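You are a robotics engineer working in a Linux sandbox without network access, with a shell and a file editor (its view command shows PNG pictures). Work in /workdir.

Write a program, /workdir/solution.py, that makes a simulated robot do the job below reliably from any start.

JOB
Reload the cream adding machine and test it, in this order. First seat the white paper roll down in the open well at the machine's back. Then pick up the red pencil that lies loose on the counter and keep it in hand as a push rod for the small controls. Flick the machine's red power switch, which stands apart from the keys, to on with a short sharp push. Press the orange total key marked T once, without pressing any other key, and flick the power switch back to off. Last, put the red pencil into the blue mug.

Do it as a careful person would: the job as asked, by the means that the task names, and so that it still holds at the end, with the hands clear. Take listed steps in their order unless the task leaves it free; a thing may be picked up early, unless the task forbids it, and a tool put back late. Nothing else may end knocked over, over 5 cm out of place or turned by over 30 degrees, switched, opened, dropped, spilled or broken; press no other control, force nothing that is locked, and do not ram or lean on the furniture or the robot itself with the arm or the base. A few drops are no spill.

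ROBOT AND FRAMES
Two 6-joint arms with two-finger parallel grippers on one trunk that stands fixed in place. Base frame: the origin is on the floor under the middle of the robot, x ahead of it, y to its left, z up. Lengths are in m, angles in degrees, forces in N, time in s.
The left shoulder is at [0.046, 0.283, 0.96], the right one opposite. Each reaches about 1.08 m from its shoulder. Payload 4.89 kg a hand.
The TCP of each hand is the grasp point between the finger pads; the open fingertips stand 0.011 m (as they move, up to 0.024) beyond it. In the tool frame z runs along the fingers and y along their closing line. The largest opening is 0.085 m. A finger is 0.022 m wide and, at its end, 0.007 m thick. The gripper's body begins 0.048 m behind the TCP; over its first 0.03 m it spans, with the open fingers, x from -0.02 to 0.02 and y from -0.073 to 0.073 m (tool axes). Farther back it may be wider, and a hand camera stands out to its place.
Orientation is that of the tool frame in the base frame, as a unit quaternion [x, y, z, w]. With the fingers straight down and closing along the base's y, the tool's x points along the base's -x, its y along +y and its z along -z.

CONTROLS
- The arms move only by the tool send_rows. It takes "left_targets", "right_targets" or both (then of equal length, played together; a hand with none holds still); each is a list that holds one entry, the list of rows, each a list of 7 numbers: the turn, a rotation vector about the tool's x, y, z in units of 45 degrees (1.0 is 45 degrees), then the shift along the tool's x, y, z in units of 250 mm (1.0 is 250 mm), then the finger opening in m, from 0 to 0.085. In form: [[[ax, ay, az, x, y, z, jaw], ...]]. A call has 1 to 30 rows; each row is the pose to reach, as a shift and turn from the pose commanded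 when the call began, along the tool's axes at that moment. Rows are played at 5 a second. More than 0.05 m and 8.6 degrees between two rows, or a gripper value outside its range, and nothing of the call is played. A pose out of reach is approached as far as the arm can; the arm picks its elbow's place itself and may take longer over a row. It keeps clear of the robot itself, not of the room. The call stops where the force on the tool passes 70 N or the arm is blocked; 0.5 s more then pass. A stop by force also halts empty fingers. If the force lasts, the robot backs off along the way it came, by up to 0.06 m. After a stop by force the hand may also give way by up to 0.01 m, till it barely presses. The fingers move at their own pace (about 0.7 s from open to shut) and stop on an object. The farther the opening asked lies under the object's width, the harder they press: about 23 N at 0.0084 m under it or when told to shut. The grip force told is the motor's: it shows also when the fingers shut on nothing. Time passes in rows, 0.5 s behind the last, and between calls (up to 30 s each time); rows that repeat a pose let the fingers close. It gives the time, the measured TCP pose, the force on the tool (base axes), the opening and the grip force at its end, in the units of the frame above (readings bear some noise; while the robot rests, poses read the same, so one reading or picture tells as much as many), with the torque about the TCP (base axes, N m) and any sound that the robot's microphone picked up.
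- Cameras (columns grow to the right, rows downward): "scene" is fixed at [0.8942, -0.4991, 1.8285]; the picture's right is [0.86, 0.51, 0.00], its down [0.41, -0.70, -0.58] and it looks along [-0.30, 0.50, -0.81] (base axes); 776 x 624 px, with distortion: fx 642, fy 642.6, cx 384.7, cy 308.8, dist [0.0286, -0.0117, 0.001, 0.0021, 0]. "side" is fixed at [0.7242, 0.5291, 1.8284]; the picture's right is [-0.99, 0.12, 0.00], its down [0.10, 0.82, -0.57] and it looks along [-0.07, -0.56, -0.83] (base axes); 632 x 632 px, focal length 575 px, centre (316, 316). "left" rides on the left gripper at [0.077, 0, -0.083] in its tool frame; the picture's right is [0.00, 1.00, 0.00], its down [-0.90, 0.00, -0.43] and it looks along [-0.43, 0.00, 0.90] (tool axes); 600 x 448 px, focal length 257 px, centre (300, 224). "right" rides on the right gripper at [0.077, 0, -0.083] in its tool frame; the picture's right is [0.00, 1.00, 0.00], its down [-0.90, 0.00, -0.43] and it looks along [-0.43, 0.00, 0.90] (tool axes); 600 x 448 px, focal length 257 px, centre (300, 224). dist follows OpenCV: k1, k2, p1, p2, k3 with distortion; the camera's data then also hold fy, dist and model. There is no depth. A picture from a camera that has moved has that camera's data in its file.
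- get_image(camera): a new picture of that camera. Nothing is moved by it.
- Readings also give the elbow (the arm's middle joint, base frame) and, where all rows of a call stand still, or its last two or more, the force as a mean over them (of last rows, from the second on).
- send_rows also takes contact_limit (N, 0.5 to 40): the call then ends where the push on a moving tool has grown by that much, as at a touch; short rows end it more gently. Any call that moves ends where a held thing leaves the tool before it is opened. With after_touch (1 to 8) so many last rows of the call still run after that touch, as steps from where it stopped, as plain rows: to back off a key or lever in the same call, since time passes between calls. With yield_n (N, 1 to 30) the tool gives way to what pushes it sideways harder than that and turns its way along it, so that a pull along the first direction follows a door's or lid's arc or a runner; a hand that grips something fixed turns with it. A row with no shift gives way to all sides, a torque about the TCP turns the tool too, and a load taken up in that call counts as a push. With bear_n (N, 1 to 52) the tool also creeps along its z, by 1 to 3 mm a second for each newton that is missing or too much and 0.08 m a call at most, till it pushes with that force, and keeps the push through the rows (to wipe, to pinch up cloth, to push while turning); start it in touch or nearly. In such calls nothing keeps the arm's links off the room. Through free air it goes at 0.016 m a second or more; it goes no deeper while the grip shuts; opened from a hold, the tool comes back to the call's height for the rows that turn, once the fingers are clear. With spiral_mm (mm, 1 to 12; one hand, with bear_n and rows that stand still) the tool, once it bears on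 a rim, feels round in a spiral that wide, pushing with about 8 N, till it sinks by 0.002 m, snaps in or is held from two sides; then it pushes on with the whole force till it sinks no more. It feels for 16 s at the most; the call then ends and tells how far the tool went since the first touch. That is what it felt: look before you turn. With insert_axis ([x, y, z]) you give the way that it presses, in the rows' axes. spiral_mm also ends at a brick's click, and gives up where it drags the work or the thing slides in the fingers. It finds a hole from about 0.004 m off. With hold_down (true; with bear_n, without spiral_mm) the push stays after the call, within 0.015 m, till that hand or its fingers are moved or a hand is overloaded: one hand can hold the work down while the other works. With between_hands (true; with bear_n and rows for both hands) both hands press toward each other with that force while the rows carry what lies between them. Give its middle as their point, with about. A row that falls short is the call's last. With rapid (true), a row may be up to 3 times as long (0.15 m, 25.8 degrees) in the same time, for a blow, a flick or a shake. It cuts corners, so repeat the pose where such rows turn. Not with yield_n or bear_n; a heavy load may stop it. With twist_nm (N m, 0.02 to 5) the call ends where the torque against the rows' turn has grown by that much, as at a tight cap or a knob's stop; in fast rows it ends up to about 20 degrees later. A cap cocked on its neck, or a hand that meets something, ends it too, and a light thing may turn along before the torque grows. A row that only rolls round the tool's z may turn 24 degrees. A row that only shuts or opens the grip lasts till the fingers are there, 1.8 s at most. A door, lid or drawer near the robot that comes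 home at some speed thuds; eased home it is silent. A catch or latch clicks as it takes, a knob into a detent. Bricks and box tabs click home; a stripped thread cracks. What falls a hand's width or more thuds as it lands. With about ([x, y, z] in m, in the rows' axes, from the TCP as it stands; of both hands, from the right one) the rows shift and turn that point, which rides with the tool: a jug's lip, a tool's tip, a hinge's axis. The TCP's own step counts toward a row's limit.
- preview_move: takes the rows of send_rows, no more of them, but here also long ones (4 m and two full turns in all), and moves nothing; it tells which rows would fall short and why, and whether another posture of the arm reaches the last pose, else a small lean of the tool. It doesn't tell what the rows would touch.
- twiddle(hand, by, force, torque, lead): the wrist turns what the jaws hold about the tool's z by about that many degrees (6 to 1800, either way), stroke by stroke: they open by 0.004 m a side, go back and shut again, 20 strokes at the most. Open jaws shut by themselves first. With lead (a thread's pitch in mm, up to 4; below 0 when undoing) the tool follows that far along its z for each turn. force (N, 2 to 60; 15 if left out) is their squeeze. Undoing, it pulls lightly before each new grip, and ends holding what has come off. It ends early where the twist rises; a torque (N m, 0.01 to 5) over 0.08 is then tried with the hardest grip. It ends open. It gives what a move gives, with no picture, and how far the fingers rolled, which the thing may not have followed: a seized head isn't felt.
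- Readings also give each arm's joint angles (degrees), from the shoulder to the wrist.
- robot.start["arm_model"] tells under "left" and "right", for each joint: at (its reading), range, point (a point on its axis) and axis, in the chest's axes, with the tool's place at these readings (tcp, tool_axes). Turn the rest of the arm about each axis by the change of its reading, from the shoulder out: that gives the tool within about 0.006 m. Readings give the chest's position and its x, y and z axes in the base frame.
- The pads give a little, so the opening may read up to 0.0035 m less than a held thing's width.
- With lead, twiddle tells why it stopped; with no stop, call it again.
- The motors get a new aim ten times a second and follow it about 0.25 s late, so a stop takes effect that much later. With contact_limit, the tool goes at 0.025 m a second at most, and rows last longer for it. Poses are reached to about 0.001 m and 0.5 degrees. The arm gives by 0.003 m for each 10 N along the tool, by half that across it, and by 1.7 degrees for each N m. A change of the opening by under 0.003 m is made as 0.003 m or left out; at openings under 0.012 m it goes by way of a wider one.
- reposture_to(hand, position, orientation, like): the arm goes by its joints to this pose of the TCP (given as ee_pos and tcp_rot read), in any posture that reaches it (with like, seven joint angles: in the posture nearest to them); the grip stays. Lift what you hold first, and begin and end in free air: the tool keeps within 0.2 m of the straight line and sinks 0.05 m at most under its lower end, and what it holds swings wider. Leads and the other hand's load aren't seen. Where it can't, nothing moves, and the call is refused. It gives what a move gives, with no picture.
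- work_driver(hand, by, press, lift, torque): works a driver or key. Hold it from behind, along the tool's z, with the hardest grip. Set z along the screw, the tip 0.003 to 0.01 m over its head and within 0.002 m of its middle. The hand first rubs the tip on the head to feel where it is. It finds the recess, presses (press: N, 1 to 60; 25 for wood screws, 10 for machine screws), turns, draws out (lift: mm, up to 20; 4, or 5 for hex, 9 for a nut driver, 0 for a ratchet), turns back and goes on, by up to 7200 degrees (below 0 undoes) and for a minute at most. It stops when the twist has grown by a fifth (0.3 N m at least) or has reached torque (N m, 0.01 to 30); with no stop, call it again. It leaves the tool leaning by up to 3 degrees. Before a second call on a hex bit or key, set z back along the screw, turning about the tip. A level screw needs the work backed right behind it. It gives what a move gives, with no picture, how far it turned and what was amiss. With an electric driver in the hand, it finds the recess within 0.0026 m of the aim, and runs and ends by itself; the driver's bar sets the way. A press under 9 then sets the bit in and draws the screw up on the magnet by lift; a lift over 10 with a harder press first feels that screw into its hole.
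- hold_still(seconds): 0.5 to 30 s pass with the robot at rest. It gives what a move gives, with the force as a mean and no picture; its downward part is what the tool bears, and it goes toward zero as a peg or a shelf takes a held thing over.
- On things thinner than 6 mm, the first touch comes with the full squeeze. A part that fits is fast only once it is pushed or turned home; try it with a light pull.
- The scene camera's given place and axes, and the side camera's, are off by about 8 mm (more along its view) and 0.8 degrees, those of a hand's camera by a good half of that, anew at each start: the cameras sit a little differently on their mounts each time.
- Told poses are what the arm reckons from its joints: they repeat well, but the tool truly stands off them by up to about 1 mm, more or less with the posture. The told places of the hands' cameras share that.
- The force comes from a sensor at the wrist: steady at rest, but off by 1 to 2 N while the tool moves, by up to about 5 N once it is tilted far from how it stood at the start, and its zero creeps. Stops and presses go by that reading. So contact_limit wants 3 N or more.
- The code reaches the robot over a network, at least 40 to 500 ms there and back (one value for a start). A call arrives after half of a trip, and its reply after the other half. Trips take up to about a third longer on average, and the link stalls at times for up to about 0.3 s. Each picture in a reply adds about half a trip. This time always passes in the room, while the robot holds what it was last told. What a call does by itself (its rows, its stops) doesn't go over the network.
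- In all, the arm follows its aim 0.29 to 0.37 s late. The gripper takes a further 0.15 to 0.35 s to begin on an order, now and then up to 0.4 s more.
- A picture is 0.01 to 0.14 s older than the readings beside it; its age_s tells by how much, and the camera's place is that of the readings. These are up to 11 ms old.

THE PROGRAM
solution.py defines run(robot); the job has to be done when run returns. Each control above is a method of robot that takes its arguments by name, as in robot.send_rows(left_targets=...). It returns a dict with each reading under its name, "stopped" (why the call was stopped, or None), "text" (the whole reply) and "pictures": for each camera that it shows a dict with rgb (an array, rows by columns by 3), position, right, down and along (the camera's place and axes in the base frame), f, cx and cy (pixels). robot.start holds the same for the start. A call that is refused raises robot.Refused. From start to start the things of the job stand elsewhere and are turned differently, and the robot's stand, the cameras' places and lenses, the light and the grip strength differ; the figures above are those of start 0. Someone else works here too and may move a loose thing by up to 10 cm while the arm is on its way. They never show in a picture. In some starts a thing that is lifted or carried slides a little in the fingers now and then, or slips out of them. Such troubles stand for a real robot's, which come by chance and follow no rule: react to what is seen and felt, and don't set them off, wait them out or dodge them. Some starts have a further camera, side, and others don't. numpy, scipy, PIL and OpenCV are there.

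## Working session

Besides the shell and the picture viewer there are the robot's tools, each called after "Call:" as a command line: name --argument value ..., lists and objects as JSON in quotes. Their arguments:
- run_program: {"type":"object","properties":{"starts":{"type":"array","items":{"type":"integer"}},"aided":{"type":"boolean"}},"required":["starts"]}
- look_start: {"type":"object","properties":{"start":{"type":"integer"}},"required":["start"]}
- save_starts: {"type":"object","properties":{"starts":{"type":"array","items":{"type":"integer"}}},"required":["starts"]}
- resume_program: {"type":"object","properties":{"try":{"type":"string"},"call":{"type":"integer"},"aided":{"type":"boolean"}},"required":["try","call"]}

Start 0 reads:
t: 0.0
left_ee_pos: [0.5075, 0.2385, 1.2341]
left_tcp_rot: [0.0, 1.0, 0.0, 0.001]
left_contact_force: [0.0, 0.0, 0.0]
left_ft_torque: [0.0, 0.0, 0.0]
left_gripper_width: 0.085
left_grasp_force: 0.1
left_joint angles: [5.9, -2.4, 0.0, 78.9, 76.6, 90.0, 6.0]
left_elbow: [0.042, 0.415, 1.3851]
right_ee_pos: [0.452, -0.1433, 1.2426]
right_tcp_rot: [0.0, 1.0, 0.0, 0.0]
right_contact_force: [0.0, 0.0, 0.0]
right_ft_torque: [0.0, 0.0, 0.0]
right_gripper_width: 0.085
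right_grasp_force: 0.0
right_joint angles: [19.0, -2.5, 0.0, 77.7, 75.2, 90.0, 19.0]
right_elbow: [0.041, -0.419, 1.3849]
chest position: [0.0, 0.0, 0.9599]
chest axes: [[1.0, 0.0, 0.0], [0.0, 1.0, 0.0], [0.0, 0.0, 1.0]]
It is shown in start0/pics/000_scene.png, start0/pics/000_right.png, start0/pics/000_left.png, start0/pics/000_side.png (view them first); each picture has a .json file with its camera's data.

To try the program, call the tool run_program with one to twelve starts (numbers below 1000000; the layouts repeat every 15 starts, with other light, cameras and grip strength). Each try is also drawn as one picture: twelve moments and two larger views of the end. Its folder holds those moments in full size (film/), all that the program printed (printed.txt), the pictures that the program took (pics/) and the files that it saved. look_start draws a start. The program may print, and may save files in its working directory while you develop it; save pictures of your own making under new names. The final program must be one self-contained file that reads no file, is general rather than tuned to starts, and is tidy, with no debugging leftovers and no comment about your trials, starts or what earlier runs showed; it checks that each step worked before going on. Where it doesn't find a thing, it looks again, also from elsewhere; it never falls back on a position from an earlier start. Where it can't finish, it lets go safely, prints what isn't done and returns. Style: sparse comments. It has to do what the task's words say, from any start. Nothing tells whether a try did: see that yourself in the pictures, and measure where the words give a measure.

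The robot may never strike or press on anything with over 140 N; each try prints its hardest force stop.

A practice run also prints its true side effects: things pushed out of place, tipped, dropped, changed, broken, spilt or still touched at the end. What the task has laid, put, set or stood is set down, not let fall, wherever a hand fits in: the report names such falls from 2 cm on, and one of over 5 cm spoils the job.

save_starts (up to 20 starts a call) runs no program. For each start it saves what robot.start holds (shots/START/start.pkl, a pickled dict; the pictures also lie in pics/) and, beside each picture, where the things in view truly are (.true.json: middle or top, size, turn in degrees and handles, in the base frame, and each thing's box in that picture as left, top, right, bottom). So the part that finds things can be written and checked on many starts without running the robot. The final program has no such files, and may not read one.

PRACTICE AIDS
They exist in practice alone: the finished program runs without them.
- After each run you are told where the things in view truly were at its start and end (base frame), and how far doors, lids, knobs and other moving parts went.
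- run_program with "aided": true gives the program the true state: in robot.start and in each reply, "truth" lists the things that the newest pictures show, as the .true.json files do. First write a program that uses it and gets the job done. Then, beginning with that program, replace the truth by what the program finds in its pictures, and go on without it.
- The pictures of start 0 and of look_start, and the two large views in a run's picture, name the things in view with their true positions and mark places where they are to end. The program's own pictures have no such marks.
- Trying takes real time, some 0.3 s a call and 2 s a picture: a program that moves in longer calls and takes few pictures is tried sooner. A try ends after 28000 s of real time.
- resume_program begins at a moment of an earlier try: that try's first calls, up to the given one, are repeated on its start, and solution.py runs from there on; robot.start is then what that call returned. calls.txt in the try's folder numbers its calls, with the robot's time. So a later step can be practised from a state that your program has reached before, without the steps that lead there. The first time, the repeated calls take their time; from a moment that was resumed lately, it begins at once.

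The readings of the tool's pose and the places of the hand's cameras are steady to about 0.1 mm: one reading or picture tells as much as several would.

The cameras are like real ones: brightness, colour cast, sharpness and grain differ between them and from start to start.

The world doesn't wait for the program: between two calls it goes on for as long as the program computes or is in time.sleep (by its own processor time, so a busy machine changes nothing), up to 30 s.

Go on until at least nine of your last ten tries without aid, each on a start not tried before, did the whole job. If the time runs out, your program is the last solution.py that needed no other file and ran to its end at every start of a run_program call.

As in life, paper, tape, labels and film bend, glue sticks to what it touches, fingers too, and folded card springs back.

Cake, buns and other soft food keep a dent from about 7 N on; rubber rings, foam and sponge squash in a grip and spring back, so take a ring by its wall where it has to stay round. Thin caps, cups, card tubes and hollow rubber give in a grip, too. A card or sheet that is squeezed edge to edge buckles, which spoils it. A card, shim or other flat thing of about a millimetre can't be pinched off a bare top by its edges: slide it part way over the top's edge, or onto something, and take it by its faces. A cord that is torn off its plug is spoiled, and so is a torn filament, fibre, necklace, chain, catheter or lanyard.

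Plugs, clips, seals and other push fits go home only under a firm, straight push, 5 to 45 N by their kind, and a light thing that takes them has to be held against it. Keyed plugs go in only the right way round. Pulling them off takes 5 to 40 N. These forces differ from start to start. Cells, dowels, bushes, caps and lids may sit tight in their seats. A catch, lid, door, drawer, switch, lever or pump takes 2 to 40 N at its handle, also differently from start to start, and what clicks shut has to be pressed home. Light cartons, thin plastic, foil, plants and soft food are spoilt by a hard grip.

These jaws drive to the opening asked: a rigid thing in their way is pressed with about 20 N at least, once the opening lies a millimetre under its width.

```bash
cd /workdir; ls -laR . | head -60; cat start0/pics/*.json; nproc; free -g; python3 -c "import cv2, numpy, scipy; print(cv2.__version__, numpy.__version__, scipy.__version__)"
```

```text
.:
total 16
drwxr-xr-x  4 agent agent 4096 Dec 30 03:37 .
drwxr-xr-x 22 root  root  4096 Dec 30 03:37 ..
drwxr-xr-x  2 agent agent 4096 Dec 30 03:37 pics
drwxr-xr-x  3 agent agent 4096 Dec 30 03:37 start0

./pics:
total 8
drwxr-xr-x 2 agent agent 4096 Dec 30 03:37 .
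drwxr-xr-x 4 agent agent 4096 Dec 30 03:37 ..

./start0:
total 12
drwxr-xr-x 3 agent agent 4096 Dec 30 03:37 .
drwxr-xr-x 4 agent agent 4096 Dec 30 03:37 ..
drwxr-xr-x 2 agent agent 4096 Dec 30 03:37 pics

./start0/pics:
total 2116
drwxr-xr-x 2 agent agent   4096 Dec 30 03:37 .
drwxr-xr-x 3 agent agent   4096 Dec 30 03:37 ..
-rw-r--r-- 1 agent agent    192 Jan  1  1970 000_left.json
-rw-r--r-- 1 agent agent 401982 Jan  1  1970 000_left.png
-rw-r--r-- 1 agent agent    197 Jan  1  1970 000_right.json
-rw-r--r-- 1 agent agent 437540 Jan  1  1970 000_right.png
-rw-r--r-- 1 agent agent    274 Jan  1  1970 000_scene.json
-rw-r--r-- 1 agent agent 676778 Jan  1  1970 000_scene.png
-rw-r--r-- 1 agent agent    197 Jan  1  1970 000_side.json
-rw-r--r-- 1 agent agent 617257 Jan  1  1970 000_side.png
{"position": [0.4302, 0.2379, 1.317], "right": [-0.0009, 1.0, 0.0008], "down": [0.9018, 0.0005, 0.432], "along": [0.432, 0.0011, -0.9018], "f": 256.9, "cx": 300.0, "cy": 224.0, "age_s": 0.029}{"position": [0.3748, -0.1432, 1.3251], "right": [-0.0003, 1.0, 0.0012], "down": [0.9028, -0.0003, 0.4303], "along": [0.4303, 0.0012, -0.9028], "f": 256.9, "cx": 300.0, "cy": 224.0, "age_s": 0.042}{"position": [0.8942, -0.4991, 1.8285], "right": [0.8619, 0.5071, 0.0], "down": [0.4114, -0.6993, -0.5846], "along": [-0.2964, 0.5039, -0.8113], "f": 642.0, "cx": 384.7, "cy": 308.8, "fy": 642.6, "dist": [0.0286, -0.0117, 0.001, 0.0021, 0], "model": "radial", "age_s": 0.02}{"position": [0.7242, 0.5291, 1.8284], "right": [-0.9932, 0.116, 0.0], "down": [0.0957, 0.8195, -0.5651], "along": [-0.0655, -0.5612, -0.8251], "f": 575.2, "cx": 316.0, "cy": 316.0, "age_s": 0.024}2
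               total        used        free      shared  buff/cache   available
Mem:               3           0           3           0           0           3
Swap:              0           0           0
4.12.0 2.3.5 1.16.1
```

View /workdir/start0/pics/000_scene.png

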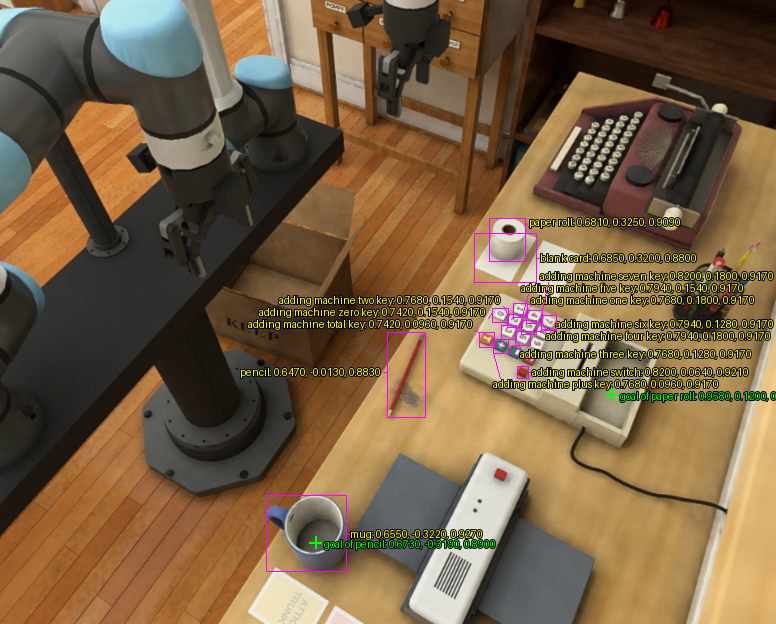

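View /workdir/start0/pics/000_right.png

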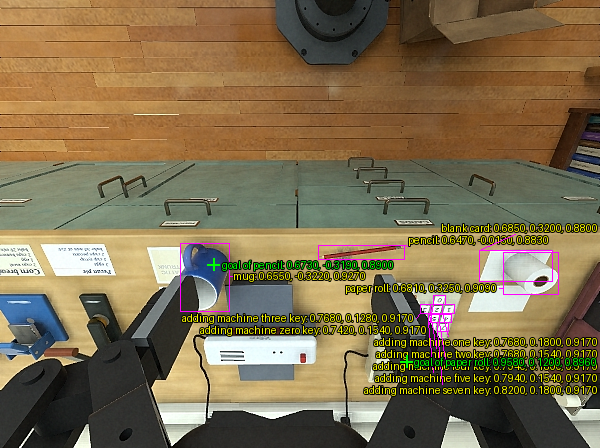

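View /workdir/start0/pics/000_left.png

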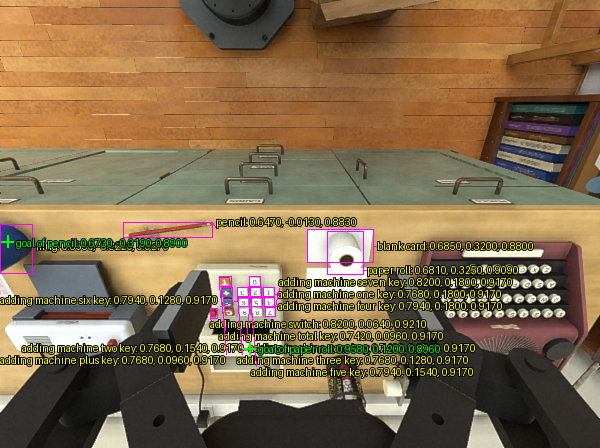

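View /workdir/start0/pics/000_side.png

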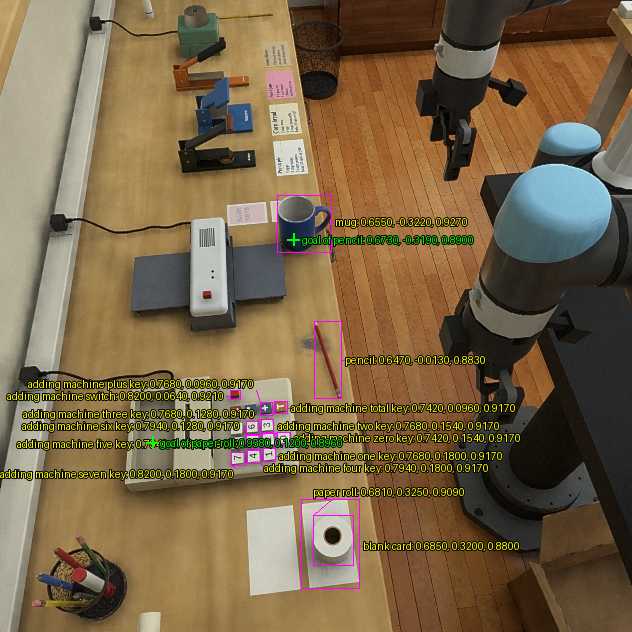

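Call:
save_starts --starts '[0,1,2,3,4,5,6,7,8,9,10,11,12,13,14,15,16,17,18,19]'

```text
shots/0: start.pkl, pics/000_scene.true.json, pics/000_right.true.json, pics/000_left.true.json, pics/000_side.true.json
shots/1: start.pkl, pics/000_scene.true.json, pics/000_right.true.json, pics/000_left.true.json, pics/000_side.true.json
shots/2: start.pkl, pics/000_scene.true.json, pics/000_right.true.json, pics/000_left.true.json, pics/000_side.true.json
shots/3: start.pkl, pics/000_scene.true.json, pics/000_right.true.json, pics/000_left.true.json, pics/000_side.true.json
shots/4: start.pkl, pics/000_scene.true.json, pics/000_right.true.json, pics/000_left.true.json, pics/000_side.true.json
shots/5: start.pkl, pics/000_scene.true.json, pics/000_right.true.json, pics/000_left.true.json, pics/000_side.true.json
shots/6: start.pkl, pics/000_scene.true.json, pics/000_right.true.json, pics/000_left.true.json, pics/000_side.true.json
shots/7: start.pkl, pics/000_scene.true.json, pics/000_right.true.json, pics/000_left.true.json, pics/000_side.true.json
shots/8: start.pkl, pics/000_scene.true.json, pics/000_right.true.json, pics/000_left.true.json, pics/000_side.true.json
shots/9: start.pkl, pics/000_scene.true.json, pics/000_right.true.json, pics/000_left.true.json, pics/000_side.true.json
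shots/10: start.pkl, pics/000_scene.true.json, pics/000_right.true.json, pics/000_left.true.json, pics/000_side.true.json
shots/11: start.pkl, pics/000_scene.true.json, pics/000_right.true.json, pics/000_left.true.json, pics/000_side.true.json
shots/12: start.pkl, pics/000_scene.true.json, pics/000_right.true.json, pics/000_left.true.json, pics/000_side.true.json
shots/13: start.pkl, pics/000_scene.true.json, pics/000_right.true.json, pics/000_left.true.json, pics/000_side.true.json
shots/14: start.pkl, pics/000_scene.true.json, pics/000_right.true.json, pics/000_left.true.json, pics/000_side.true.json
shots/15: start.pkl, pics/000_scene.true.json, pics/000_right.true.json, pics/000_left.true.json, pics/000_side.true.json
shots/16: start.pkl, pics/000_scene.true.json, pics/000_right.true.json, pics/000_left.true.json, pics/000_side.true.json
shots/17: start.pkl, pics/000_scene.true.json, pics/000_right.true.json, pics/000_left.true.json, pics/000_side.true.json
shots/18: start.pkl, pics/000_scene.true.json, pics/000_right.true.json, pics/000_left.true.json, pics/000_side.true.json
shots/19: start.pkl, pics/000_scene.true.json, pics/000_right.true.json, pics/000_left.true.json, pics/000_side.true.json
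```

```bash
cd /workdir; ls shots/1/pics; cat shots/0/pics/000_scene.true.json; echo; python3 -c "
import pickle
d=pickle.load(open('shots/0/start.pkl','rb'))
for k,v in d.items():
    if k=='pictures':
        for c,p in v.items(): print(c,{a:(b if a!='rgb' else b.shape) for a,b in p.items()})
    else: print(k,repr(v))
"
```

```text
000_left.json
000_left.png
000_left.true.json
000_right.json
000_right.png
000_right.true.json
000_scene.json
000_scene.png
000_scene.true.json
000_side.json
000_side.png
000_side.true.json
{"time_s": 0.0, "things": [{"name": "paper roll", "centre": [0.681, 0.325, 0.909], "size": [0.06, 0.058, 0.057], "yaw": -154.0, "tilt": 0, "foot_top_z": [0.881, 0.938], "box": [489, 218, 525, 261]}, {"name": "adding machine roll well", "top": [0.958, 0.12, 0.896], "size": [0.15, 0.068], "yaw": -90.0}, {"name": "pencil", "centre": [0.647, -0.013, 0.883], "size": [0.175, 0.008, 0.007], "yaw": -81.0, "tilt": 0, "foot_top_z": [0.88, 0.887], "box": [387, 332, 425, 417]}, {"name": "adding machine switch", "centre": [0.82, 0.064, 0.921], "handles": [[0.82, 0.064, 0.922]], "moves": "slides", "axis": [0.0, -1.0, 0.0], "now": 0.0, "shut_open": [0.0, 0.012], "box": [517, 366, 528, 378]}, {"name": "adding machine total key", "centre": [0.742, 0.096, 0.917], "handles": [[0.742, 0.096, 0.92]], "moves": "slides", "axis": [0.0, 0.0, -1.0], "now": -0.0, "shut_open": [0.0, 0.003], "box": [479, 332, 494, 347]}, {"name": "mug", "centre": [0.655, -0.322, 0.927], "size": [0.116, 0.078, 0.095], "yaw": -172.0, "tilt": 0, "foot_top_z": [0.88, 0.975], "handles": [[0.602, -0.329, 0.935]], "box": [266, 495, 346, 571]}, {"name": "adding machine zero key", "centre": [0.742, 0.154, 0.917], "handles": [[0.742, 0.154, 0.92]], "moves": "slides", "axis": [0.0, 0.0, -1.0], "now": -0.0, "shut_open":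 [0.0, 0.003], "box": [492, 308, 508, 322]}, {"name": "blank card", "centre": [0.685, 0.32, 0.88], "size": [0.127, 0.076, 0.001], "yaw": -90.0, "tilt": 0, "foot_top_z": [0.88, 0.881], "box": [474, 233, 536, 282]}, {"name": "adding machine one key", "centre": [0.768, 0.18, 0.917], "handles": [[0.768, 0.18, 0.92]], "moves": "slides", "axis": [0.0, 0.0, -1.0], "now": -0.0, "shut_open": [0.0, 0.003], "box": [513, 303, 527, 317]}, {"name": "adding machine two key", "centre": [0.768, 0.154, 0.917], "handles": [[0.768, 0.154, 0.92]], "moves": "slides", "axis": [0.0, 0.0, -1.0], "now": -0.0, "shut_open": [0.0, 0.003], "box": [507, 314, 522, 327]}, {"name": "adding machine three key", "centre": [0.768, 0.128, 0.917], "handles": [[0.768, 0.128, 0.92]], "moves": "slides", "axis": [0.0, 0.0, -1.0], "now": -0.0, "shut_open": [0.0, 0.003], "box": [501, 325, 516, 339]}, {"name": "adding machine four key", "centre": [0.794, 0.18, 0.917], "handles": [[0.794, 0.18, 0.92]], "moves": "slides", "axis": [0.0, 0.0, -1.0], "now": -0.0, "shut_open": [0.0, 0.003], "box": [526, 310, 542, 323]}, {"name": "adding machine plus key", "centre": [0.768, 0.096, 0.917], "handles": [[0.768, 0.096, 0.92]], "moves": "slides", "axis": [0.0, 0.0, -1.0], "now": -0.0, "shut_open": [0.0, 0.003], "box": [493, 339, 508, 353]}, {"name": "adding machine five key", "centre": [0.794, 0.154, 0.917], "handles": [[0.794, 0.154, 0.92]], "moves": "slides", "axis": [0.0, 0.0, -1.0], "now": -0.0, "shut_open": [0.0, 0.003], "box": [521, 320, 536, 334]}, {"name": "adding machine six key", "centre": [0.794, 0.128, 0.917], "handles": [[0.794, 0.128, 0.92]], "moves": "slides", "axis": [0.0, 0.0, -1.0], "now": -0.0, "shut_open": [0.0, 0.003], "box": [515, 331, 530, 345]}, {"name": "adding machine seven key", "centre": [0.82, 0.18,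 0.917], "handles": [[0.82, 0.18, 0.92]], "moves": "slides", "axis": [0.0, 0.0, -1.0], "now": -0.0, "shut_open": [0.0, 0.003], "box": [541, 315, 556, 329]}]}
stopped None
text 't: 0.0\nleft_ee_pos: [0.5075, 0.2385, 1.2341]\nleft_tcp_rot: [0.0, 1.0, 0.0, 0.001]\nleft_contact_force: [0.0, 0.0, 0.0]\nleft_ft_torque: [0.0, 0.0, 0.0]\nleft_gripper_width: 0.085\nleft_grasp_force: 0.1\nleft_joint angles: [5.9, -2.4, 0.0, 78.9, 76.6, 90.0, 6.0]\nleft_elbow: [0.042, 0.415, 1.3851]\nright_ee_pos: [0.452, -0.1433, 1.2426]\nright_tcp_rot: [0.0, 1.0, 0.0, 0.0]\nright_contact_force: [0.0, 0.0, 0.0]\nright_ft_torque: [0.0, 0.0, 0.0]\nright_gripper_width: 0.085\nright_grasp_force: 0.0\nright_joint angles: [19.0, -2.5, 0.0, 77.7, 75.2, 90.0, 19.0]\nright_elbow: [0.041, -0.419, 1.3849]\nchest position: [0.0, 0.0, 0.9599]\nchest axes: [[1.0, 0.0, 0.0], [0.0, 1.0, 0.0], [0.0, 0.0, 1.0]]'
t 0.0
left_ee_pos [0.5075, 0.2385, 1.2341]
left_tcp_rot [0.0, 1.0, 0.0, 0.001]
left_contact_force [0.0, 0.0, 0.0]
left_ft_torque [0.0, 0.0, 0.0]
left_gripper_width 0.085
left_grasp_force 0.1
left_joint angles [5.9, -2.4, 0.0, 78.9, 76.6, 90.0, 6.0]
left_elbow [0.042, 0.415, 1.3851]
right_ee_pos [0.452, -0.1433, 1.2426]
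right_tcp_rot [0.0, 1.0, 0.0, 0.0]
right_contact_force [0.0, 0.0, 0.0]
right_ft_torque [0.0, 0.0, 0.0]
right_gripper_width 0.085
right_grasp_force 0.0
right_joint angles [19.0, -2.5, 0.0, 77.7, 75.2, 90.0, 19.0]
right_elbow [0.041, -0.419, 1.3849]
chest position [0.0, 0.0, 0.9599]
chest axes [[1.0, 0.0, 0.0], [0.0, 1.0, 0.0], [0.0, 0.0, 1.0]]
scene {'position': array([ 0.8942, -0.4991,  1.8285]), 'right': array([0.8619, 0.5071, 0.    ]), 'down': array([ 0.4114, -0.6993, -0.5846]), 'along': array([-0.2964,  0.5039, -0.8113]), 'f': 642.0, 'cx': 384.7, 'cy': 308.8, 'fy': 642.6, 'dist': array([ 0.0286, -0.0117,  0.001 ,  0.0021,  0.    ]), 'model': 'radial', 'age_s': 0.02, 'rgb': (624, 776, 3)}
right {'position': array([ 0.3748, -0.1432,  1.3251]), 'right': array([-3.0e-04,  1.0e+00,  1.2e-03]), 'down': array([ 9.028e-01, -3.000e-04,  4.303e-01]), 'along': array([ 0.4303,  0.0012, -0.9028]), 'f': 256.9, 'cx': 300.0, 'cy': 224.0, 'age_s': 0.042, 'rgb': (448, 600, 3)}
left {'position': array([0.4302, 0.2379, 1.317 ]), 'right': array([-9.e-04,  1.e+00,  8.e-04]), 'down': array([9.018e-01, 5.000e-04, 4.320e-01]), 'along': array([ 0.432 ,  0.0011, -0.9018]), 'f': 256.9, 'cx': 300.0, 'cy': 224.0, 'age_s': 0.029, 'rgb': (448, 600, 3)}
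side {'position': array([0.7242, 0.5291, 1.8284]), 'right': array([-0.9932,  0.116 ,  0.    ]), 'down': array([ 0.0957,  0.8195, -0.5651]), 'along': array([-0.0655, -0.5612, -0.8251]), 'f': 575.2, 'cx': 316.0, 'cy': 316.0, 'age_s': 0.024, 'rgb': (632, 632, 3)}
arm_model {'left': {'at': [5.94, -2.39, 0.0, 78.92, 76.64, 89.98, 5.96], 'range': [[-170.0, 170.0], [-95.0, 112.0], [0.0, 0.0], [2.0, 164.0], [-66.0, 273.0], [-170.0, 170.0], [-175.0, 175.0]], 'point': [[0.06, 0.42, 0.0], [0.0457, 0.2827, 0.0], [0.0457, 0.2827, 0.0], [0.0416, 0.4149, 0.4246], [0.4208, 0.3754, 0.516], [0.4076, 0.2491, 0.516], [0.5073, 0.2387, 0.4162]], 'axis': [[0.0, 0.0, -1.0], [0.1035, 0.9946, 0.0], [0.0, 0.0, 0.0], [0.1035, 0.9946, 0.0], [-0.1035, -0.9946, 0.0], [0.9946, -0.1035, 0.0021], [-0.002, 0.0006, 1.0]], 'slides': [False, False, False, False, False, False, False], 'tcp': [0.5076, 0.2386, 0.2741], 'tool_axes': [[-1.0, -0.0002, -0.002], [-0.0002, 1.0, -0.0006], [0.002, -0.0006, -1.0]]}, 'right': {'at': [19.0, -2.46, 0.0, 77.68, 75.21, 90.01, 19.02], 'range': [[-170.0, 170.0], [-95.0, 112.0], [0.0, 0.0], [2.0, 164.0], [-66.0, 273.0], [-170.0, 170.0], [-175.0, 175.0]], 'point': [[0.06, -0.42, 0.0], [0.0151, -0.2895, 0.0], [0.0151, -0.2895, 0.0], [0.0405, -0.4193, 0.4246], [0.3989, -0.2959, 0.5246], [0.3575, -0.1758, 0.5246], [0.4521, -0.1433, 0.4246]], 'axis': [[0.0, 0.0, 1.0], [-0.3256, 0.9455, 0.0], [0.0, 0.0, 0.0], [-0.3256, 0.9455, 0.0], [0.3256, -0.9455, 0.0], [-0.9455, -0.3256, 0.0002], [-0.0002, -0.0002, -1.0]], 'slides': [False, False, False, False, False, False, False], 'tcp': [0.4521, -0.1433, 0.2825], 'tool_axes': [[-1.0, 0.0003, 0.0002], [0.0003, 1.0, -0.0002], [-0.0002, -0.0002, -1.0]]}}
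```

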